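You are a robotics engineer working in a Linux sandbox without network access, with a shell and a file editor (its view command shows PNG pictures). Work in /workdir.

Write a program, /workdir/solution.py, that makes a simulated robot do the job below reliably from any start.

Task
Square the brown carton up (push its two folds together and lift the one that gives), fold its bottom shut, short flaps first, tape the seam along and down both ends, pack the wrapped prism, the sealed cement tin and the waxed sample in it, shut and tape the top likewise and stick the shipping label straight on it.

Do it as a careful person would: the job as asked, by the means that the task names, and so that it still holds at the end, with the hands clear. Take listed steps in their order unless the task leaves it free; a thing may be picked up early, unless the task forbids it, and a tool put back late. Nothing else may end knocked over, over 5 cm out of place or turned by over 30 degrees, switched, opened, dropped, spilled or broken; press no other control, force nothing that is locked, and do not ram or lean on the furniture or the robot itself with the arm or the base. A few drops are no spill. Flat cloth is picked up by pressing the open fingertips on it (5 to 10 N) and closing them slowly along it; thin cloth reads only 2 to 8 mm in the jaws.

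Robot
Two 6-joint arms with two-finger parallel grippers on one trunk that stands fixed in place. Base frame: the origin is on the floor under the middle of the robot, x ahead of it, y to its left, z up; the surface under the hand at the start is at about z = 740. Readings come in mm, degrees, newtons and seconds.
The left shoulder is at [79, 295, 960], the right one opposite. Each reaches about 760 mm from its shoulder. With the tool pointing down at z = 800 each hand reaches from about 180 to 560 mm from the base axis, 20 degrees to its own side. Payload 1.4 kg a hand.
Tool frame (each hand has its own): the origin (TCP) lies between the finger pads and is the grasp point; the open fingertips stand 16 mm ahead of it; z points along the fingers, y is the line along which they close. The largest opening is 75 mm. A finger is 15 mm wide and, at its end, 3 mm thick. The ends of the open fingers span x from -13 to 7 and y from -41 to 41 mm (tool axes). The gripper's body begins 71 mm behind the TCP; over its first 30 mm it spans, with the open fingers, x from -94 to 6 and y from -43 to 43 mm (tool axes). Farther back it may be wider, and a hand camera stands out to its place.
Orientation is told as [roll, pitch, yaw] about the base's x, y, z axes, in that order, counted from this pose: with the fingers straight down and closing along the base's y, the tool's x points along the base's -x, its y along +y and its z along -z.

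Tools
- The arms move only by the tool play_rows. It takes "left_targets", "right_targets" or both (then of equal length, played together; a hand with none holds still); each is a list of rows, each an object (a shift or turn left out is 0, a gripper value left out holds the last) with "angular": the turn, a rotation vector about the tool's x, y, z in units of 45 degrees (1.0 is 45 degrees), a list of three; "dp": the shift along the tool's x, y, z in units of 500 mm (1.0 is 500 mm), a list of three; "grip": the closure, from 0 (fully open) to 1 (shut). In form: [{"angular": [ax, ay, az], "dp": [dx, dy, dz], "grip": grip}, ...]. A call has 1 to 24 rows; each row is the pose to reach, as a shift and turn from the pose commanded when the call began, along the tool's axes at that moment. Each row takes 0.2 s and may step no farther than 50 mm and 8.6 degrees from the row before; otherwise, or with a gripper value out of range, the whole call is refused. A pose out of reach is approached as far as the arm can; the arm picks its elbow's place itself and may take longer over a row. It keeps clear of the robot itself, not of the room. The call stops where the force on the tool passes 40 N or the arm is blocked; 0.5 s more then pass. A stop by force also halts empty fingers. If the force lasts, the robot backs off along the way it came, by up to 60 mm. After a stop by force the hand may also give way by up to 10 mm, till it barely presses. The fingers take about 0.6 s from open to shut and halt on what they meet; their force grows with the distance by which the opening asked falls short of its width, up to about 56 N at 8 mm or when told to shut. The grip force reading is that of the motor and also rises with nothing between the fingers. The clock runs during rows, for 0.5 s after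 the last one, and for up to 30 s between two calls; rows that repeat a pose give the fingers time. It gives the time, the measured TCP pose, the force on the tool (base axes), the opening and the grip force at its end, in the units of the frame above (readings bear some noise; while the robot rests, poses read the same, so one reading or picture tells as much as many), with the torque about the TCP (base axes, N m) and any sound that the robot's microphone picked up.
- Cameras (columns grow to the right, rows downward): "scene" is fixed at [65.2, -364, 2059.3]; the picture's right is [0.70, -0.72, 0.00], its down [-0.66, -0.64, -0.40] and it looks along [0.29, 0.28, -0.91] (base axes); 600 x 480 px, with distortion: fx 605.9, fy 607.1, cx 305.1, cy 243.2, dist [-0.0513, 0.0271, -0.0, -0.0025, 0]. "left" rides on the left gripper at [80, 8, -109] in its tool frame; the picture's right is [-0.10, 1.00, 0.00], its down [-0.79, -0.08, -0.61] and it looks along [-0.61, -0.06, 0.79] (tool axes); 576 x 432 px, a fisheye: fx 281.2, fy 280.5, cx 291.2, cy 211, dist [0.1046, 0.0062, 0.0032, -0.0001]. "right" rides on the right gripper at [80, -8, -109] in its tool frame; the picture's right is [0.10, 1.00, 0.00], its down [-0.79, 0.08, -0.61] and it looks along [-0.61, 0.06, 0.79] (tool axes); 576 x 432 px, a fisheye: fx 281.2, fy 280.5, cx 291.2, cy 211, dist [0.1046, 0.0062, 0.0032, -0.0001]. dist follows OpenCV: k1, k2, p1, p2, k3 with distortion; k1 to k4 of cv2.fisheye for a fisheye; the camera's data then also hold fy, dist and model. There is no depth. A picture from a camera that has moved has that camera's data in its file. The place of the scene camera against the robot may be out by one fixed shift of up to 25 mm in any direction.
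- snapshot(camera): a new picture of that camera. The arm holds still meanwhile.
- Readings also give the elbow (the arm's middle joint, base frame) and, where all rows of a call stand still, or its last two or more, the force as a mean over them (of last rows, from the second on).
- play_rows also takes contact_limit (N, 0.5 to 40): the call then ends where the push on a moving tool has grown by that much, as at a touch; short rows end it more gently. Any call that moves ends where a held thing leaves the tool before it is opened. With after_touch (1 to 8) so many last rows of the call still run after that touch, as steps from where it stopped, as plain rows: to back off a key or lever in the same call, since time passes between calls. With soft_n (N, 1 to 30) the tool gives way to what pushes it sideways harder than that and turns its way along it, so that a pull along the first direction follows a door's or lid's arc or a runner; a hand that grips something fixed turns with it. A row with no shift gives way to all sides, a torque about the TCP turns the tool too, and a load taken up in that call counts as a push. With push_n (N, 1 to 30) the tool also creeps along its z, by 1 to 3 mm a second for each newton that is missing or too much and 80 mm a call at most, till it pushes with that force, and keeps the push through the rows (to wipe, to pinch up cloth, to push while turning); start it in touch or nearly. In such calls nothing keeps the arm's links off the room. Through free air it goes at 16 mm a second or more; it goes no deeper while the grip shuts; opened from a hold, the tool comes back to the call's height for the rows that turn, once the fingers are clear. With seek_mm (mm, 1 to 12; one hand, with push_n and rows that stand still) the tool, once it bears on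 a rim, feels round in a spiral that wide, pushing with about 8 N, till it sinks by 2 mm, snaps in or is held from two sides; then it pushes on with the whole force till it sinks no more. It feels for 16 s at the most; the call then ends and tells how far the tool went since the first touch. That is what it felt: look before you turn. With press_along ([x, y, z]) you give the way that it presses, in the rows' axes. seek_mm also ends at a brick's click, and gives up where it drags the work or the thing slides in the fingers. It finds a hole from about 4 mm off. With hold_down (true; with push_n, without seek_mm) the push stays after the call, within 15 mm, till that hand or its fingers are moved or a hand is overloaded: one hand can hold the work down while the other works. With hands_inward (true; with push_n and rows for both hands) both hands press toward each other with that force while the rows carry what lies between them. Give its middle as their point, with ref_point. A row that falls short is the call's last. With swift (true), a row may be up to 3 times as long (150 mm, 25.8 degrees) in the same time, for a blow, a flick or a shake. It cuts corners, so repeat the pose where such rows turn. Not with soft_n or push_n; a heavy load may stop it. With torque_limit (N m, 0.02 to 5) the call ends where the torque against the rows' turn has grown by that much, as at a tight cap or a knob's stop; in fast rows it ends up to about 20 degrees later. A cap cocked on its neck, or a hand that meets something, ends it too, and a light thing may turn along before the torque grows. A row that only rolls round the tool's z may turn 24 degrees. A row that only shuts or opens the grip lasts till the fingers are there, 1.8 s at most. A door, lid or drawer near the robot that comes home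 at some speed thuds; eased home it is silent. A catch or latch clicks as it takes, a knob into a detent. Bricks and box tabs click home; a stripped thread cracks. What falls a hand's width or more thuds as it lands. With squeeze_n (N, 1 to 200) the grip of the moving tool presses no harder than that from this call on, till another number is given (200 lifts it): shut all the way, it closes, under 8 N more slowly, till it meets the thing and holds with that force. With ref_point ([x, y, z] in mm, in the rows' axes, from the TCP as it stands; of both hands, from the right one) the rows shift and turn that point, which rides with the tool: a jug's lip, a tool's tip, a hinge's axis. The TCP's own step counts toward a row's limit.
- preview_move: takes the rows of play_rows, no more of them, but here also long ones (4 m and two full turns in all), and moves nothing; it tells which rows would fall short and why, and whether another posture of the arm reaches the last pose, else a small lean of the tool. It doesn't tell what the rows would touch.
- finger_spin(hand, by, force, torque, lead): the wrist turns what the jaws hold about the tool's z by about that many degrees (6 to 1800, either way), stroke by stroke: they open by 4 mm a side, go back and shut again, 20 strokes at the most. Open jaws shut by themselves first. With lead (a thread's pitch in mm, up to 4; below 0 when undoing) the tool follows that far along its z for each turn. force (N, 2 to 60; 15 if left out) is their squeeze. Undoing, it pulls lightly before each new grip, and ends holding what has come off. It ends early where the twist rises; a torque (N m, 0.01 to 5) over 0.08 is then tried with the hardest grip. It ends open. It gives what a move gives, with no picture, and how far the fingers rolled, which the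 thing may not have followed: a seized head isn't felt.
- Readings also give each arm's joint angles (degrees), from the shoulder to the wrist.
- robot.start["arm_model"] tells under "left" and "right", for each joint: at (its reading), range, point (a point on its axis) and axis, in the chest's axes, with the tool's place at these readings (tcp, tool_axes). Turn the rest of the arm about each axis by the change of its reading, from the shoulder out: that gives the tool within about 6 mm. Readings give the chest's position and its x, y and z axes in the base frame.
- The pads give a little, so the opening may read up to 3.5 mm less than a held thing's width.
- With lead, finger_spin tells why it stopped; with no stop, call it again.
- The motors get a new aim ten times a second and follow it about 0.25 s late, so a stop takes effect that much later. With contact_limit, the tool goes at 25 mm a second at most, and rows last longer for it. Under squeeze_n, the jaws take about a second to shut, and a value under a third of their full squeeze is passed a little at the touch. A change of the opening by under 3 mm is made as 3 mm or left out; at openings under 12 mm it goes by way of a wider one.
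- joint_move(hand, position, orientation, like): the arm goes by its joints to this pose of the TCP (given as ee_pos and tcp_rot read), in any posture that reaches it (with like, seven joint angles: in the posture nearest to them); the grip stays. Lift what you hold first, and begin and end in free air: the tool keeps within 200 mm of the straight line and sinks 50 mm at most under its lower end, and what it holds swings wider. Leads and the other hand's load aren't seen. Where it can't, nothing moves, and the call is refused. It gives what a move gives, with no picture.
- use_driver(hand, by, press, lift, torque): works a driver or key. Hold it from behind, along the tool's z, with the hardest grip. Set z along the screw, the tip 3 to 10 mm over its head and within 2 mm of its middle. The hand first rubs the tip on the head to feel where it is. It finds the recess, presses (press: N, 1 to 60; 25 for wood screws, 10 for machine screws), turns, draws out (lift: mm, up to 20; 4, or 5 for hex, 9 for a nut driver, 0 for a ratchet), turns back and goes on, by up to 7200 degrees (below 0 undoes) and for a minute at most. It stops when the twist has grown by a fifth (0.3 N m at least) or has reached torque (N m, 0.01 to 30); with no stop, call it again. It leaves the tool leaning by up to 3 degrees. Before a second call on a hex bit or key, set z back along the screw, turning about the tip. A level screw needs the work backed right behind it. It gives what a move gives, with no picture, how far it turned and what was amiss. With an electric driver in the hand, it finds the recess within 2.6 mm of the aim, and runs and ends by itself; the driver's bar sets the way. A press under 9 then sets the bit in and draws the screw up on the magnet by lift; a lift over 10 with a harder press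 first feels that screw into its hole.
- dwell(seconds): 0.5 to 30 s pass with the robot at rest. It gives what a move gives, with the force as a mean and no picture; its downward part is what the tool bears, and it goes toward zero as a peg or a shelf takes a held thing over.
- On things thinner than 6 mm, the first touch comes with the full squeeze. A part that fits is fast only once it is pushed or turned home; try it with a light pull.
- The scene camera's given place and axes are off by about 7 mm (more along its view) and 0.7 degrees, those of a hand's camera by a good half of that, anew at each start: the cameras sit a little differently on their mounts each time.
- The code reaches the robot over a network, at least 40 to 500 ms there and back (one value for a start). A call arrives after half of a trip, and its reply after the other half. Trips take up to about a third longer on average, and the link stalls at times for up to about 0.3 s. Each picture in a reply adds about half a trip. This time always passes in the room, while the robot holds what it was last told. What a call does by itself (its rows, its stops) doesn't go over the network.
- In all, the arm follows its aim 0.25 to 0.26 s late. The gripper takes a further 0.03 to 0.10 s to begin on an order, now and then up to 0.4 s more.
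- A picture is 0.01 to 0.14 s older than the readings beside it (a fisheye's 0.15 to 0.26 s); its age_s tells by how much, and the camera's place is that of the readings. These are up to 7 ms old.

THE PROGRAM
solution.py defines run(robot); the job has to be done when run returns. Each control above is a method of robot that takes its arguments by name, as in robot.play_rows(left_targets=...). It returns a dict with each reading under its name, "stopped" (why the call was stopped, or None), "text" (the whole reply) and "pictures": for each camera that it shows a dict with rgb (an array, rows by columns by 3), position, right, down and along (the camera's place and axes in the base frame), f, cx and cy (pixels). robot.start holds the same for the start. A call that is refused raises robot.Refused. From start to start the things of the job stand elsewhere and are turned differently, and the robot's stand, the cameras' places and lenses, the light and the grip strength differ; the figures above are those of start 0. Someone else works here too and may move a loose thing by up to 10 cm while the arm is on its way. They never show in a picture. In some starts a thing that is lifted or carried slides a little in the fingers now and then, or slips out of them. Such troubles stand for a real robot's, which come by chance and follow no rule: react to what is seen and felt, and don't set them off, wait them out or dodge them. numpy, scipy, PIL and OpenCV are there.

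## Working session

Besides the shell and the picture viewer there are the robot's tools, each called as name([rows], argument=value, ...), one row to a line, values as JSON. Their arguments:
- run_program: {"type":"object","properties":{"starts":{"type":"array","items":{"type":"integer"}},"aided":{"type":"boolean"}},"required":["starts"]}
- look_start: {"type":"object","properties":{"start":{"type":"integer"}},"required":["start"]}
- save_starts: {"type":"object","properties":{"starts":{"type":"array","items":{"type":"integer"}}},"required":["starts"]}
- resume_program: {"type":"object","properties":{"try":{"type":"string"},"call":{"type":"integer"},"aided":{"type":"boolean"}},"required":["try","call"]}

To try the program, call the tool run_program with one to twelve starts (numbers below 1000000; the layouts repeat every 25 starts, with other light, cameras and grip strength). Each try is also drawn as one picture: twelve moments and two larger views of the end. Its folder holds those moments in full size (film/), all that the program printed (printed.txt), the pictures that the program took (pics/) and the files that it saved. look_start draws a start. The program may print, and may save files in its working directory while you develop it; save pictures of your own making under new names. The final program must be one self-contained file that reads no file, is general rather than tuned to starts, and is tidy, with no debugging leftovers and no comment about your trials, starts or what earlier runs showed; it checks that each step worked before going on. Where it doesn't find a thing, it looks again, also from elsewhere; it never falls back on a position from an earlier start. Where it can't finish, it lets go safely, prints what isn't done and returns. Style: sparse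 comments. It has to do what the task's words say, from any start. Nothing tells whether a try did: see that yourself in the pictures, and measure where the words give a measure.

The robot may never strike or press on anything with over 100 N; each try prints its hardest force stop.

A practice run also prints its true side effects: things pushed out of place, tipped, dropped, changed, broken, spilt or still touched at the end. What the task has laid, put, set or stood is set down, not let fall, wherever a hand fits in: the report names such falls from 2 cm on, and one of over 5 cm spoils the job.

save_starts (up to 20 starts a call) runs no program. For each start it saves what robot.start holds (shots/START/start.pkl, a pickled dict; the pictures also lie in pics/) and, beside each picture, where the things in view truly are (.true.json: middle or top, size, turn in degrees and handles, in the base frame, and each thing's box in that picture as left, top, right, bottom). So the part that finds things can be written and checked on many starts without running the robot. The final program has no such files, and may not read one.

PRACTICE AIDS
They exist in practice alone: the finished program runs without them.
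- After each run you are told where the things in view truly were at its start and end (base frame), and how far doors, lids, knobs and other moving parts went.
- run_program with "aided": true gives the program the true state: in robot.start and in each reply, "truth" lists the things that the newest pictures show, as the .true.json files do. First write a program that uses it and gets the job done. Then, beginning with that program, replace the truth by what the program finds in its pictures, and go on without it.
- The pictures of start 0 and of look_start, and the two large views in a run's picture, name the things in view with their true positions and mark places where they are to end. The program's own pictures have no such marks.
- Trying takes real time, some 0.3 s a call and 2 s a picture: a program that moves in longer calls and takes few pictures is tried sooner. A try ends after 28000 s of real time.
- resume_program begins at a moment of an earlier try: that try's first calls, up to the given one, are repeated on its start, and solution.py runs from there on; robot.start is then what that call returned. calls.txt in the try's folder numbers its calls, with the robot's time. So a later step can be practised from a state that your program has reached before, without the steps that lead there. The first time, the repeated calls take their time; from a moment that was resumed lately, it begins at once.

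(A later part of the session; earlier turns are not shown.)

```bash
cd /workdir && cat src/70_tape.py
```

```text
ROLLER, ROLLER_RADIUS = vec(236, -35, 0), 12.0
END, FIRST, CUT = HALF[0] + ROLLER_RADIUS, -56.0, -57.0
GUN_TILTS = (0, 8, 15, 22)
STATIONS = [(-END - 30, FIRST, 92), (-END, FIRST, 92), (-END, 12, 92), (-55, 12, 85), (15, 12, 63), (85, 12, 42),
            (END, 10, 36), (END, CUT, 36), (END, CUT, 60), (END + 25, CUT, 60)]


def on_top(x):
    return x, 12, np.interp(x, (-92, -42, 90), (90, 83, 42))


class Stroke:
    """The gun's way over the seam. A step is the roller's x and z, the gun's slope, and its push along x and z."""

    def __init__(self, rig, B, grasp):
        self.rig, self.arm, self.grasp = rig, rig.arm["right"], grasp
        self.S = B @ pose((0, 0, LID), rz(180))
        self.step, self.aside = vec(-END - 30, FIRST, 92, 0, 0), 0.0
        self.brink = next((x for x in range(40, 90, 5) if rig.inland(apply(self.S, (x, 0, 0))) < 20), 90)

    def gun(self, x, z, slope):
        R = np.column_stack([(-cosd(slope), 0, -sind(slope)), (-sind(slope), 0, cosd(slope)), (0, 1, 0)])
        return self.S @ place((x, self.aside, z), R, ROLLER)

    def hand(self, x, z, slope):
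        return self.gun(x, z, slope) @ self.grasp

    def wrench(self, step):
        force = self.S[:3, 0] * step[3] + UP * step[4]
        return np.r_[force, np.cross(apply(self.gun(*step[:3]), ROLLER) - self.hand(*step[:3])[:3, 3], force) / 1000]

    def roller(self):
        return apply(inv(self.S) @ self.arm.now @ inv(self.grasp), ROLLER)

    def learn(self, off):
        """Takes note that the roller truly lies so far from where it is reckoned."""
        self.grasp = pose(-(self.grasp @ inv(self.arm.now) @ self.S)[:3, :3] @ off) @ self.grasp

    def check_hold(self):
        """Sees by the hub of the roll how the gun has slid or sagged in the fingers, and allows for that."""
        def slid(x):
            return turned(pose(x[:3]), ry(x[3]), arm.grasp[:3, 3])

        arm, view = self.arm, self.rig.look("right")
        view.hide(NOTHING)
        x, _, agreed = fit_outline(lambda x: placed({"red": Gun.looks["red"][1:]}, arm.now @ inv(arm.grasp) @ slid(x)),
                                   vec(5, 3, 2, 5), [view], (18, 10, 6, 3, 2))
        log("   hold", x, round(agreed, 2))  # dev
        require(agreed > 0.4 and abs(x[3]) < 20, "the tape gun has slipped in the fingers")
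        upright, self.grasp = pose(ROLLER - apply(slid(x), ROLLER)) @ self.grasp, inv(slid(x)) @ self.grasp
        if min(arm.solve(self.hand(*key))[1] for key in STATIONS) < 2:
            self.grasp = upright
        arm.hold(arm.held, inv(slid(x)) @ arm.grasp)

    def go(self, *keys, mm=7.0, rest=1):
        """Gives the number of times that the tape was heard coming off the roll."""
        steps, rips = [], self.rig.heard.count("rip")
        for key in map(np.array, keys):
            d = key - self.step
            steps += list(np.linspace(self.step, key, 1 + max(1, math.ceil(max(norm(d[:2]) / mm, abs(d[2]) / 3, norm(d[3:]) / 2))))[1:])
            self.step = key
        self.rig.run({"right": [self.hand(*s[:3]) for s in steps]}, push={"right": [self.wrench(s) for s in steps]}, rest=rest)
        log("   gun", ints(self.step), "at", ints(self.roller()), "F", ints(self.arm.force @ self.S[:3, :3]))  # dev
        behind, above = self.roller()[::2] - self.step[:2]
        require(abs(above) < 25 and abs(behind) < (80 if self.step[0] > 110 else 30), "the tape gun has been held up")
        return self.rig.heard.count("rip") - rips

    def bulk(self, *keys):
        return [Balls(np.vstack([self.arm.bulk(self.arm.solve(self.hand(*key))[0], Gun.width).balls, moved(self.gun(*key), Gun.balls)]))
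                for key in keys]


def stroke_for(rig, B, things):
    """The best tilt of the hand on the gun for taping the carton there."""
    strokes = [(abs(tilt - 8) / 8, Stroke(rig, B, Gun.grasp(tilt))) for tilt in GUN_TILTS]
    tight = min(room(moved(strokes[0][1].gun(*key), Gun.balls), things) for key in STATIONS)
    options = [(cost + max(0, 30 - tight) / 2 + (90 - s.brink) / 5, [s.hand(*key) for key in STATIONS], s.grasp)
               for cost, s in strokes if tight > 8]
    return choose(rig, "right", options, things + [carton_body(B, top=LID)], Gun.width)


def steadying(rig, stroke, things):
    """Where the left hand can wait for the gun to pass, and then hold the carton down."""
    S, left, dice = stroke.S, rig.arm["left"], rig.dice()
    passing = stroke.bulk(*map(on_top, (-55, -10, 35)))
    ending = stroke.bulk(on_top(stroke.brink - 3), (END, CUT, 36), (END + 20, CUT, 60))
    body = [Box(S, (-HALF[0], -HALF[1], -200), (HALF[0], HALF[1], 0))]

    def options():
        for _ in range(150):
            R = leaning(dice, unit(S[:3, 1] * 0.4 - UP), 30)
            x, y = dice.uniform((max(-55, stroke.brink - 110), -60), (stroke.brink - 60, -25))
            T = tip_on(apply(S, (x, y, 0)), R, -UP)
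            wait = shifted(T, UP * 25 + S[:3, 1] * (-105 - y))
            q, spare = left.solve(wait)
            if spare > 2 and rig.inland(apply(S, (x, y, 0))) > 20 and room(left.balls(q, 0), passing) > 20:
                yield 10 * (1 + R[2, 2]) - x / 15 - y / 8, [wait, (T, body)], (wait, T)
    return choose(rig, "left", options(), things + ending, 0, clear=30, least=12)


def taping_cost(rig, B, things):
    """With the bottom, that takes in steadying the light carton and turning it over afterwards."""
    things = rig.things(rig.carton, rig.gun, *rig.items)
    cost, grasp = stroke_for(rig, B, things)
    bottom = [lambda: steadying(rig, Stroke(rig, B, grasp), things)[0] / 2, lambda: tipping_cost(rig, B, things) / 2]
    return total_of(lambda: cost, lambda: pin_for(rig, B, things)[0], *bottom * (rig.carton.lower == OPEN))


def gun_mover(rig, goal):
    gun = rig.gun
    return min((hold_for(rig, h, gun, Gun.grasps(), gun.T, blend(gun.T, goal, 0.5), goal) + (h,) for h in HANDS), key=lambda plan: plan[0])


def move_gun(rig, goal):
    """Slides the gun over the table, or carries it where something is in the way."""
    gun, (_, grasp, hand) = rig.gun, gun_mover(rig, goal)
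    require(grasp is not None, "the tape gun is out of reach")
    apart = [min(gun.distance(blend(gun.T, goal, t), other) for other in rig.loose(gun)) for t in np.linspace(0, 1, 9)]
    take(rig, hand, gun, grasp)
    if min(apart) < min(5, apart[0] - 3):
        rig.go(hand, from_above(rig.arm[hand].goal)[0], mm=12)
        bring_over(rig, hand, goal)
    set_down(rig, hand, goal)
    rig.find(gun, [rig.look("scene"), rig.look(hand)])


def draw_gun(rig):
    """Draws the gun toward its place with a fingertip pressed on its roll."""
    gun, dice = rig.gun, rig.dice()
    hub = apply(gun.T, Gun.hub)
    pull = limited(apply(gun.home, Gun.hub) - hub, 130)
    tips = [tip_on(hub + unit(pull) * dice.uniform(-15, 10), leaning(dice, -UP, 45), -UP) for _ in range(600)]
    options = [(30 * (1 + T[2, 2]), [shifted(T, UP * 30), T, shifted(T, pull)], T) for T in tips]
    _, T, hand = min((choose(rig, h, options, rig.things(gun), 0) + (h,) for h in HANDS), key=lambda plan: plan[0])
    require(T is not None, "the tape gun is out of reach")
    rig.park(rig.other(hand).hand)
    rig.travel(hand, shifted(T, UP * 30), rig.things(), opening=0)
    rig.watch(hand)
    rig.go(hand, T, mm=7)
    steps = ([(0, down, 0) for down in (4, 8, 12)] + [(t, 14, 6) for t in np.linspace(0, 1, 16)] + [(1, down, 0) for down in (12, 6, 0)])
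    rig.run({hand: [shifted(T, pull * t) for t, _, _ in steps]}, push={hand: [unit(pull) * ahead - UP * down for _, down, ahead in steps]})
    rig.go(hand, shifted(T, pull + UP * 40), mm=15)
    gun.T, before = shifted(gun.T, pull), gun.T
    rig.find(gun, rig.overview(), before)
    log("   drawn", where(gun.T))  # dev


def return_gun(rig):
    """Brings the gun to its place, in stages if the wrist cannot turn it at once."""
    gun = rig.gun
    for _ in range(7):
        if norm(apply(gun.T, gun.middle) - apply(gun.home, gun.middle)) < 22 and close(gun, gun.home, 35, 15):
            return
        stages = (blend(gun.T @ pose(gun.middle), gun.home @ pose(gun.middle), t) @ pose(-gun.middle) for t in (1, 0.75, 0.5, 0.3))
        goal = next((T for T in stages if gun_mover(rig, T)[0] < 70 and all(gun.distance(T, t) > 0 for t in rig.loose(gun))), None)
        if goal is None:
            draw_gun(rig)
        else:
            move_gun(rig, goal)
    raise Trouble("the tape gun is not back in its place")


def ready_gun(rig, grasp):
    """Turns the gun till the wrist can take it as the taping needs."""
    gun = rig.gun

    def cost(T):
        return hold_for(rig, "right", gun, [(0, grasp)], T, turned(T, rz(-5), T[:3, 3]))[0]

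    for patience in (12, 30, 60):
        if cost(gun.T) > patience:
            there, goal = find_place(gun, [(*gun.home[:2, 3], heading(gun.home) + 30)], (25, 25, 12), lambda T: footing(rig, gun, T),
                                     lambda T: total_of(lambda: 2 * cost(T), lambda: gun_mover(rig, T)[0]))
            log("gun", where(gun.T), round(min(999, cost(gun.T))), "to", goal is not None and where(goal), round(min(there, 999)))  # dev
            if goal is None:
                return_gun(rig)
            elif cost(goal) + 6 < cost(gun.T):
                move_gun(rig, goal)
    require(hold_for(rig, "right", gun, [(0, grasp)], gun.T)[0] < math.inf, "the tape gun cannot be taken")


def tape(rig):
    """Shuts the long flaps and runs the gun up one end, along the seam and down the other end."""
    carton, right = rig.carton, rig.arm["right"]
    position(rig, taping_cost, taping_place(carton), dragging if carton.upper == SHUT else carrying, 70)
    B, things = carton.T, rig.things(carton, rig.gun)
    grasp, pin = stroke_for(rig, B, things)[1], pin_for(rig, B, things)[1]
    require(grasp is not None and pin, "the seam is out of reach")
    steady = steadying(rig, Stroke(rig, B, grasp), things)[1] if carton.lower == OPEN else None
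    ready_gun(rig, grasp)
    take(rig, "right", rig.gun, grasp)
    rig.go("right", shifted(right.goal, UP * 90), mm=12)
    pin_flaps(rig, pin)
    run_seam(rig, Stroke(rig, B, right.grasp), things + [carton_body(B, top=LID)], steady)
    bring_over(rig, "right", rig.gun.T)
    set_down(rig, "right", rig.gun.T)
    require(taped(carton, rig.review()[:1], [(x, 0, LID) for x in range(-100, 101, 5)]), "there is no tape on the seam")
    tail = [(-HALF[0], 0, LID - down) for down in range(8, 44, 4)]
    views = rig.peek("left", apply(carton.T, tail[-1]), apply(carton.T, (-270, 0, 190)))
    taped(carton, views, [(-HALF[0], 0, LID - down) for down in range(5, 100, 10)], 1)  # dev
    require(taped(carton, views, tail), "the tape does not reach down the second end")
    rig.park()


def taping_place(carton):
    return [(450, -100, -30) if carton.lower == OPEN else (480, -170, -60)]


def run_seam(rig, stroke, things, steady):
    left = rig.arm["left"]
    rig.travel("right", stroke.hand(*stroke.step[:3]), things, speed=0.7)
    stroke.check_hold()
    stroke.go((-END, FIRST, 92, 0, 0), (-END, FIRST, 92, 6, 0), rest=3)
    stroke.learn(vec(-END - stroke.roller()[0], 0, 0))
    rips = stroke.go((-END, -36, 92, 6, 1), mm=1.5)
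    rips += stroke.go((-END, -8, 92, 6, 1), (-END, 2, 92, 3, 1), (-END + 3, 18, 91, 0.5, 0), (-98, 19, 90, 0.5, 0), mm=5)
    require(rips, "the tape has not taken on the first end")
    stroke.go((-95, 12, 90, 0.5, 0), (-92, 12, 90, 0.5, -4), (-85, 12, 89, 0.5, -7), (-42, 12, 83, 0.5, -7))
    rig.carton.fold(SHUT)
    trace(rig, "on")  # dev
    rig.run({"left": [left.aim] * 3}, push={"left": [-UP * 12, -UP * 6, UP * 0]})
    rig.go("left", shifted(left.goal, UP * 25 + stroke.S[:3, 0] * 20))
    rig.travel("left", steady[0] if steady else rig.parks["left"], things, opening=0 if steady else 75)
    stroke.check_hold()
    if steady:
        stroke.go((*on_top(stroke.brink), 0.5, -7))
        rig.go("left", shifted(steady[1], UP * 20))
        rig.go("left", steady[1], mm=7)
        rig.run({"left": [steady[1]] * 4}, push={"left": [-UP * force for force in (4, 8, 13, 18)]})
    stroke.go((*on_top(90), 0.5, -7))
    stroke.check_hold()
    stroke.learn(UP * (9.5 - stroke.roller()[2]))
    trace(rig, "held")  # dev
    give = 3 if steady else 12
    stroke.go((106, 12, 38, 0.5, -6), (114, 13, 36, 0, 0), (END, 10, 36, 0, 0), (END + 2, -18, 36, 0, -1), mm=5)
    stroke.go((END, -20, 36, -5, -1))
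    for k, z in enumerate((-36, -44, -51, CUT), 1):
        stroke.aside -= np.clip(0.6 * stroke.roller()[1], -4, 4)
        stroke.go((END - give * k / 4, z, 36, -6, -1), mm=1 if k > 1 else 3)
    stroke.go((END - give, CUT, 60, -4.5, -1))
    stroke.go((END - give, CUT, 60, 0, 0), (END + 25, CUT, 60, 0, 0))
    trace(rig, f"cut {rips}")  # dev
    if steady:
        rig.run({"left": [steady[1]] * 3}, push={"left": [-UP * 12, -UP * 6, UP * 0]})
        rig.go("left", shifted(steady[1], UP * 20), steady[0])
        rig.park("left")


def taped(carton, views, line, show=0):
    """Whether a line shows tape, which is warmer in colour than the card beside it, wherever it is in view."""
    bare = 0
    for view in views:
        px = view.project(apply(carton.T, np.array(line)[:, None] + np.outer((0, -8, 8, -60, -52, 52, 60), (0, 1, 0))))
        warmth = view.sample(px, tones(view)[..., 0])[view.sample(px, view.clear).min(1) > 0.9]
        if show: log("   tail", ints(10 * (warmth[:, :3].max(1) - np.median(warmth[:, 3:], 1))))  # dev
        bare += (np.abs(warmth[:, :3].T - np.median(warmth[:, 3:], 1)).max(0) < 0.09).sum()
    return bare < 4
```

```bash
cd /workdir && cat src/40_rig.py src/45_choice.py
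```

```text
class Trouble(Exception):
    pass


def require(condition, complaint):
    if not condition:
        raise Trouble(complaint)


# Per joint: how far friction holds it behind its command, its droop, its play (degrees), its stiffness (N m / rad).
FRICTION = vec(0.38, 1.05, 0.95, 1.28, 1.12, 0.87)
DROOP = vec(0, 0.22, 0.2, 0.05, 0, 0)
PLAY = vec(0.17, 0.06, 0.03, 0.05, 0.08, 0.08)
STIFFNESS = vec(80, 80, 80, 10, 10, 10)
USUAL_POSTURE = vec(5, 15, 95, 70, 90, 0)
TRUNK = [Box(pose(), (-200, -400, 0), (124, 400, 900)), Box(pose(), (-200, -400, 790), (167, 400, 878)), Drum((-20, 0), 60, 1700)]
TABLE_TOP = Box(pose(), (0, -2000, 0), (2000, 2000, TABLE))
NOTHING = np.zeros((0, 4))


def friction(q):
    return FRICTION + vec(0, 0.9 * sind(q[1]), 0, 0, 0, 0)


def between(A, B, mm=30.0, deg=5.0):
    d, a = gap(A, B)
    n = max(1, math.ceil(max(d / mm, a / deg)))
    return [blend(A, B, (k + 1) / n) for k in range(n)]


def through(poses, mm=30.0, deg=5.0):
    return [T for A, B in zip(poses, poses[1:]) for T in between(A, B, mm, deg)]


class Arm:
    """State of one arm. Poses are true ones; `error` (joint offsets, base, camera mount) maps readings to them."""

    def __init__(self, hand, reply):
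        self.hand = hand
        self.set_error(np.zeros(18))
        self.lean = np.zeros(6)
        self.read(reply)
        self.command = self.q.copy()
        self.aim = self.q.copy()
        self.sure = False
        self.hold(None)

    def hold(self, thing, grasp=None):
        """Notes what is in the jaws and, if the hand bears it, the hand's pose in that thing's frame."""
        self.held, self.grasp = thing, grasp
        self.load = NOTHING if grasp is None else moved(inv(grasp), thing.balls)

    def set_error(self, error):
        self.error = error
        base = arm_base(self.hand)
        self.drift = (fk(self.hand, USUAL_POSTURE + error[:6]) - fk(self.hand, USUAL_POSTURE))[:3, 3]
        self.base = pose(base - self.drift + error[6:9], rotvec(error[9:12])) @ pose(-base)
        self.unbase = inv(self.base)
        self.mount = pose(error[12:15], rotvec(error[15:18]))

    def read(self, reply):
        h = self.hand
        self.told = read_pose(reply, h)
        self.q = read_joints(reply, h)
        finer = ik(h, self.told)[0]
        if np.abs(finer - self.q).max() < 0.4:
            self.q = finer
        self.force = np.array(reply.get(h + "_mean force", reply[h + "_force"]), float)
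        self.moment = np.array(reply[h + "_moment"], float)
        self.opening = reply[h + "_opening"]

    def stray(self, q):
        """The readings allow for the drift that the joint offsets cause, but less and less as the arm stretches out."""
        half = max(0, q[2] - FORE_BEND) / 2
        yaw, lean = SIDE[self.hand] * q[0], q[1] + half
        outward = (self.drift[0] * cosd(yaw) + self.drift[1] * sind(yaw)) * sind(lean) + self.drift[2] * cosd(lean)
        return max(0, 1 - 38.7 * sind(half) / (abs(outward) + 1e-6))

    def at(self, q):
        return shifted(self.base @ fk(self.hand, q + self.error[:6]), self.drift * self.stray(q))

    def solve(self, T):
        stray = 0.0
        for _ in range(4):
            q, spare = ik(self.hand, self.unbase @ shifted(T, -self.drift * stray))
            q, before = q - self.error[:6], stray
            stray = self.stray(q)
            if abs(stray - before) < 0.03:
                break
        return q, min(spare if q[2] < 20 else 99, (q - JOINT_LOW).min(), (JOINT_HIGH - q).min())

    @property
    def now(self):
        return self.at(self.q - PLAY * self.lean)

    @property
    def goal(self):
        return self.at(self.aim)

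    @property
    def miss(self):
        return gap(self.now, self.goal)[0]

    def give(self, q):
        """How far (mm) the tool gives to a newton."""
        J = jacobian(self.hand, q)[:3]
        return 1000 * (J / STIFFNESS) @ J.T + 0.5 * np.eye(3)

    def force_for(self, shift):
        return np.linalg.solve(self.give(self.q), shift)

    def balls(self, q=None, opening=None):
        q = self.q if q is None else q
        tool = np.vstack([hand_balls(self.hand, round(self.opening if opening is None else opening)), self.load])
        links = arm_balls(self.hand, q + self.error[:6])
        outward = np.minimum(np.linalg.norm(links[:, :2] - arm_base(self.hand)[:2], axis=1, keepdims=True) / 400, 1)
        return np.vstack([moved(self.at(q), tool), links + (moved(self.base, links) - links) * outward])

    def bulk(self, q=None, opening=None):
        """A coarse cover, as an obstacle for the other arm."""
        q = self.q if q is None else q
        half = (self.opening if opening is None else opening) / 2
        fingers = np.array([(x, s * (half + y), z, r) for s in (-1, 1) for x, y, z, r in
                            ((-4, 0, 4, 13), (-10, 4, -20, 19), (-12, 12, -50, 27), (-50, 8, -55, 27))])
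        rest = self.balls(q, opening)
        return Balls(np.vstack([moved(self.at(q), fingers), rest[rest[:, 3] > 0]]))


class Rig:
    def __init__(self, robot):
        self.robot = robot
        self.arm = {h: Arm(h, robot.start) for h in HANDS}
        self.scene_error = pose()
        self.rng = np.random.default_rng(0)
        self.heard = []
        self.tints = {}

    def call(self, name, **args):
        reply = getattr(self.robot, name)(**args)
        dev_reply(self, name, reply)  # dev
        for line in re.findall(r"heard: (.*)", reply["text"]):
            self.heard += line.split(", ")
        if "left_ee_pos" in reply:
            for arm in self.arm.values():
                arm.read(reply)
        return reply

    def other(self, hand):
        return self.arm["left" if hand == "right" else "right"]

    def look(self, camera):
        view = View(self.call("snapshot", camera=camera)["pictures"][camera])
        view.camera = camera
        view.joints = {h: a.q - PLAY * a.lean for h, a in self.arm.items()}
        view.openings = {h: a.opening for h, a in self.arm.items()}  # dev
        if camera in HANDS:
            view.mount = inv(self.arm[camera].told) @ view.told
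        self.aim_view(view)
        view.hide(np.vstack([arm.bulk().balls for arm in self.arm.values()]))
        view.tints = self.tints
        dev_view(self, view)  # dev
        return view

    def aim_view(self, view):
        if view.camera in HANDS:
            arm = self.arm[view.camera]
            view.T = arm.at(view.joints[view.camera]) @ view.mount @ arm.mount
        else:
            view.T = view.told @ self.scene_error

    def resync(self, hand):
        """Makes the commanded pose known again; needs free air."""
        arm = self.arm[hand]
        if arm.sure:
            return
        q = np.clip(arm.q, JOINT_LOW + 1, JOINT_HIGH - 1)
        T = fk(hand, q)
        try:
            self.call("joint_move", hand=hand, position=T[:3, 3].tolist(),
                      orientation=told_angles(T[:3, :3]).tolist(), like=np.insert(q, 2, 0).tolist())
        except self.robot.Refused as why:
            log("resync refused", why); DEV["n"] += 1  # dev
            return
        arm.command, arm.aim, arm.lean, arm.sure = q, arm.q.copy(), np.zeros(6), True

    def commands(self, arm, joints, pushes, lean):
        """Commands that lead the joints by their friction and by the give under load."""
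        out, last = [], arm.aim
        for q, push in zip(joints, pushes):
            lean = np.clip(lean + (q - last) / 0.15, -1, 1)
            last = q
            wrench = np.zeros(6)
            wrench[:len(push)] = push
            if arm.grasp is not None:
                lever = fk(arm.hand, q)[:3, :3] @ apply(inv(arm.grasp), arm.held.middle) / 1000
                wrench += arm.held.weight * np.r_[UP, np.cross(lever, UP)]
            give = np.degrees(jacobian(arm.hand, q).T @ wrench / STIFFNESS) if wrench.any() else 0.0
            out.append((np.clip(q + lean * friction(q) - DROOP + give, JOINT_LOW + 0.5, JOINT_HIGH - 0.5), q, lean))
        return out

    def run(self, paths, opening=None, push=None, rest=1):
        """Plays poses (or joint angles) for one or both hands, leading them so that they push with the given wrenches."""
        count = max(len(p) for p in paths.values()) + rest

        def padded(items):
            return list(items) + [items[-1]] * (count - len(items))

        plans, grips = {}, {}
        for h, path in paths.items():
            arm = self.arm[h]
            joints = [np.clip(p if np.ndim(p) == 1 else arm.solve(p)[0], JOINT_LOW, JOINT_HIGH) for p in path]
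            dev_reach(arm, path)  # dev
            force = (push or {}).get(h, np.zeros(3))
            plans[h] = self.commands(arm, padded(joints), padded(force if isinstance(force, list) else [force]), arm.lean)
            value = (opening or {}).get(h)
            grips[h] = padded(value if isinstance(value, list) else [value])
        steps, last = [], {h: self.arm[h].command for h in paths}
        for k in range(count):
            gaps = [gap(fk(h, last[h]), fk(h, plans[h][k][0])) for h in paths]
            n = max(1, math.ceil(max(max(d / 46, a / 7.9) for d, a in gaps)))
            for i in range(1, n + 1):
                steps.append({h: (last[h] + (plans[h][k][0] - last[h]) * i / n, *plans[h][k][1:], grips[h][k])
                              for h in paths})
            last = {h: plans[h][k][0] for h in paths}
        size = math.ceil(len(steps) / math.ceil(len(steps) / 24))
        size = DEV.get("chunk") or size  # dev
        while steps:
            stopped, done = self.play(steps[:size])
            if DEV.get("chunk"): DEV["trace"](self)  # dev
            if stopped and ("left the tool" not in stopped or any(self.arm[h].held for h in paths)):
                raise Trouble(stopped)
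            steps = steps[done:]

    def play(self, steps):
        args = {}
        for h in steps[0]:
            origin, rows = inv(fk(h, self.arm[h].command)), []
            for step in steps:
                D = origin @ fk(h, step[h][0])
                rows.append({"dp": (D[:3, 3] / 500).tolist(), "angular": (rotlog(D[:3, :3]) / 45).tolist()})
                if step[h][3] is not None:
                    rows[-1]["grip"] = float(np.clip(1 - step[h][3] / 75, 0, 1))
            args[h + "_targets"] = rows
        reply = self.call("play_rows", **args)
        row = re.search(r"in row (\d+)", reply["stopped"] or "")
        for h in steps[0]:
            arm = self.arm[h]
            if reply["stopped"]:
                track = [arm.command] + [step[h][0] for step in steps]
                track = [a + (b - a) * t for a, b in zip(track, track[1:]) for t in np.linspace(0, 1, 9)]
                arm.sure = "now the measured one" in reply["text"]
                arm.command = arm.q.copy() if arm.sure else min(track, key=lambda q: norm(fk(h, q)[:3, 3] - arm.told[:3, 3]))
                arm.aim, arm.lean = arm.q.copy(), np.zeros(6)
            else:
                arm.command, arm.aim, arm.lean = steps[-1][h][:3]
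                arm.sure &= f"{h} hand out of reach" not in reply["text"]
        dev_moved(self, list(steps[0]), reply)  # dev
        return reply["stopped"], max(1, int(row[1]) - 1) if row else len(steps)

    def go(self, hand, *poses, mm=30.0, deg=5.0, opening=None, push=np.zeros(3), rest=1):
        self.run({hand: through([self.arm[hand].goal, *poses], mm, deg)}, {hand: opening}, {hand: push}, rest)

    def go_both(self, left, right, mm=30.0, deg=5.0, **options):
        ends = {"left": left, "right": right}
        n = max(len(between(self.arm[h].goal, ends[h], mm, deg)) for h in HANDS)
        self.run({h: [blend(self.arm[h].goal, ends[h], (k + 1) / n) for k in range(n)] for h in HANDS}, **options)

    def follow(self, paths, push, most, rows=3, opening=None):
        """Plays paths against a load, adding up to `most` newtons to the expected push where a hand falls behind."""
        extra = {h: np.zeros(3) for h in paths}
        for k in range(0, max(map(len, paths.values())), rows):
            self.run({h: path[k:k + rows] for h, path in paths.items()}, {h: opening and opening[k:k + rows] for h in paths},
                     {h: [force + extra[h] for force in push[h][k:k + rows]] for h in paths}, rest=0)
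            for h in paths:
                extra[h] = limited(extra[h] + 0.7 * self.arm[h].force_for((self.arm[h].goal - self.arm[h].now)[:3, 3]), most)
            if opening: log("   follow", ints((self.arm[h].now - self.arm[h].goal)[:3, 3] @ self.carton.T[:3, :3]), extra[h] @ self.carton.T[:3, :3])  # dev

    def trim(self, *hands, within=3.5, tries=2):
        """Nudges the joints that friction has left off their aim."""
        for _ in range(tries):
            step = {}
            for arm in (self.arm[h] for h in hands):
                if arm.miss > within:
                    miss, lead = arm.aim - arm.q + PLAY * arm.lean, arm.command - arm.q
                    way, off = np.sign(miss), np.abs(miss) > np.where(miss * arm.lean > 0, 0.1, 0.35)
                    command = arm.q + miss + way * np.maximum(way * lead, 0.85 * friction(arm.q) - way * DROOP)
                    step[arm.hand] = (np.where(off, command, arm.command), arm.aim, np.where(off, way, arm.lean), None)
            if not step:
                return
            self.play([{h: ((self.arm[h].command + row[0]) / 2, *row[1:]) for h, row in step.items()}, step, step])

    def grip(self, hand, opening):
        self.run({hand: [self.arm[hand].aim]}, {hand: opening}, rest=2)

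    def plan(self, hand, end, things, margin=20.0, opening=None):
        """A way for the joints from the present aim to `end` that keeps clear of the things."""
        arm = self.arm[hand]
        things = list(things) + TRUNK + [TABLE_TOP, self.other(hand).bulk()]
        ends = [arm.aim, end]

        def rooms(q):
            balls = arm.balls(q, opening)
            return np.array([room(balls, [t]) for t in things])

        tips = [arm.at(q) for q in ends]
        slack = [np.minimum(rooms(q) - 1.5, margin) for q in ends]

        def free(q):
            T = arm.at(q)
            need = np.full(len(things), margin)
            for tip, near in zip(tips, slack):
                need = np.minimum(need, near + 0.25 * norm(T[:3, 3] - tip[:3, 3]))
            return self.unfolded(hand, q) and (rooms(q) >= need).all()

        def clear(a, b):
            n = math.ceil(reach_of(b - a) / 14)
            order = sorted(range(1, n + 1), key=lambda k: -(k & -k))
            return all(free(a + (b - a) * k / n) for k in order)

        if clear(*ends):
            return ends
        trees = [[(ends[0], None)], [(ends[1], None)]]
        low = np.maximum(np.minimum(*ends) - vec(30, 45, 40, 45, 35, 35), JOINT_LOW + 3)
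        high = np.minimum(np.maximum(*ends) + vec(25, 15, 35, 35, 35, 35), JOINT_HIGH - 3)

        def grow(tree, target, limit):
            node = min(tree, key=lambda n: reach_of(n[0] - target))
            for _ in range(limit):
                far = reach_of(target - node[0])
                q = target if far < 60 else node[0] + (target - node[0]) * 60 / far
                if not clear(node[0], q):
                    break
                node = (q, node)
                tree.append(node)
                if far < 60:
                    return node, True
            return node, False

        for turn in range(900):
            side = turn % 2
            target = self.rng.uniform(low, high)
            if turn < 8:
                T = tips[side]
                target, spare = arm.solve(shifted(T, [UP * 90, -T[:3, 2] * 90, UP * 160, UP * 70 - T[:3, 2] * 110][turn // 2]))
                if spare < 1:
                    continue
            a, _ = grow(trees[side], target, 4)
            b, met = grow(trees[1 - side], a[0], 40)
            if met:
                break
        else:
            return None
        halves = []
        for node in ((a, b) if side == 0 else (b, a)):
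            halves.append([])
            while node is not None:
                halves[-1].append(node[0])
                node = node[1]
        way = halves[0][::-1] + halves[1][1:]
        for _ in range(40):
            i, j = sorted(self.rng.integers(0, len(way), 2))
            if j > i + 1 and clear(way[i], way[j]):
                way[i + 1:j] = []
        return way

    @staticmethod
    def unfolded(hand, q):
        """Whether the hand and its camera stay clear of their own arm."""
        shoulder, elbow, pitch, _, T = arm_chain(hand, q)
        links = np.array([a + (b - a) * t for a, b in ((shoulder - UP * 60, elbow), (elbow, pitch)) for t in (0, 0.2, 0.4, 0.6, 0.8)])
        ends = apply(T, [CAMERA_AT[hand], TIP])
        return np.linalg.norm(links[:, None] - ends, axis=-1).min() > 105

    def travel(self, hand, target, things, margin=20.0, opening=None, speed=1.0, rest=1):
        arm = self.arm[hand]
        end = target if np.ndim(target) == 1 else arm.solve(target)[0]
        widest = max(arm.opening, opening or 0)
        way = self.plan(hand, end, things, margin, widest) or self.plan(hand, end, things, margin / 3, widest)
        require(way, f"no free way for the {hand} hand")
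        path = []
        for a, b in zip(way, way[1:]):
            d, turn = np.sum([gap(fk(hand, a + (b - a) * t), fk(hand, a + (b - a) * (t + 0.25))) for t in (0, 0.25, 0.5, 0.75)], 0)
            n = max(1, math.ceil(max(d / 40, turn / 7, np.abs(b - a).max() / 8) / speed))
            path += [a + (b - a) * (k + 1) / n for k in range(n)] + [b]
        self.run({hand: path[:-1]}, {hand: opening}, rest=rest)
        if not arm.sure or arm.miss > 22:
            log("   desync", hand, arm.sure, round(arm.miss))  # dev
            arm.sure = False
            self.resync(hand)
            self.run({hand: list(np.linspace(arm.q, end, 4))}, rest=rest)


def reach_of(dq):
    """Roughly how far (mm) a change of the joints moves the hand."""
    return norm(dq * vec(9, 9, 7, 4.5, 3.3, 2.2))


NO_PLAN = (math.inf, None)


def cheapest(plans):
    return min([NO_PLAN, *plans], key=lambda plan: plan[0])


def strain(q, spare):
    """How awkward a posture is: near a limit, stretched out, or with the wrist's axes in line."""
    return max(0, 10 - spare) ** 2 / 4 + max(0, 62 - q[2]) ** 2 / 40 + max(0, abs(q[4] - 90) - 58) ** 2 / 20


def rank(rig, hand, options, things, opening, count=1, clear=15.0, least=2.0):
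    """The best of the options (cost, poses, value). A pose may come with things of its own, which it may touch."""
    arm, ranked = rig.arm[hand], []
    for cost, poses, value in options:
        joints, steps, worst = [], [], 0.0
        for step in poses:
            steps.append(step if isinstance(step, tuple) else (step, []))
            q, spare = arm.solve(steps[-1][0])
            if spare < 2 or (joints and np.abs(q - joints[-1]).max() > 75):
                break
            joints.append(q)
            worst = max(worst, strain(q, spare))
        else:
            ranked.append((cost + worst, len(ranked), joints, steps, value))
    best = []
    for cost, _, joints, steps, value in sorted(ranked):
        if len(best) == count and cost >= best[-1][0]:
            break
        tight = clear
        for q, (T, touched) in zip(joints, steps):
            balls = arm.balls(q, opening)
            relief = np.maximum(0, clear + 2 - 0.13 * np.linalg.norm((balls[:, :3] - apply(T, TIP)) @ T[:3, ::2], axis=1))
            tight = min(tight, room(balls, list(things) + TRUNK), room(balls - np.outer(relief, (0, 0, 0, 1)), touched + [TABLE_TOP]))
            if tight < least or not rig.unfolded(hand, q):
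                break
        else:
            best = sorted(best + [(cost + (clear - tight) ** 2 / 4, value, joints)], key=lambda b: b[0])[:count]
    return best


def choose(rig, hand, options, things, opening, **margins):
    return (rank(rig, hand, options, things, opening, **margins) or [NO_PLAN])[0][:2]


def choose_pair(rig, options, things, openings=(0, 0)):
    """The best options for both hands at once: they have to keep clear of each other, too."""
    found, best = [], NO_PLAN
    for h, opening in zip(HANDS, openings):
        found.append([(cost, value, [rig.arm[h].bulk(q, opening) for q in joints])
                      for cost, value, joints in rank(rig, h, options(h), things, opening, 8)])
        if not found[-1]:
            return best
    for a in found[0]:
        for b in found[1]:
            if a[0] + b[0] < best[0]:
                tight = min(room(one.balls, [other]) for one, other in zip(a[2], b[2]))
                cost = a[0] + b[0] + max(0, 25 - tight) ** 2 / 20
                if tight > 0 and cost < best[0]:
                    best = (cost, {"left": a[1], "right": b[1]})
    return best


def tip_on(point, R, toward, opening=0.0):
    """Pose whose fingertips' middle lies over `point`, their foremost corner in the plane there."""
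    lead = np.abs(toward @ R[:, :2]) @ (8, opening / 2 + 3)
    return place(point - toward * lead, R, TIP)


def leaning(rng, direction, most, least=0.0):
    """A random tool orientation within so many degrees of a direction."""
    slant = math.sqrt(rng.uniform(least ** 2, most ** 2))
    return axes(direction, x=(0.3, 0.5, 0.7)) @ rz(rng.uniform(0, 360)) @ ry(slant) @ rz(rng.uniform(0, 360))


def search(rng, cost, start, spread, tries):
    """A random descent on cost(x), which gives (cost, value)."""
    x, best = np.array(start, float), cost(np.array(start, float))
    for k in range(tries):
        y = x + rng.normal(0, spread) * (1 - 0.8 * k / tries) * (rng.random(len(x)) < 0.7)
        found = cost(y)
        if found[0] < best[0]:
            x, best = y, found
    return best
```

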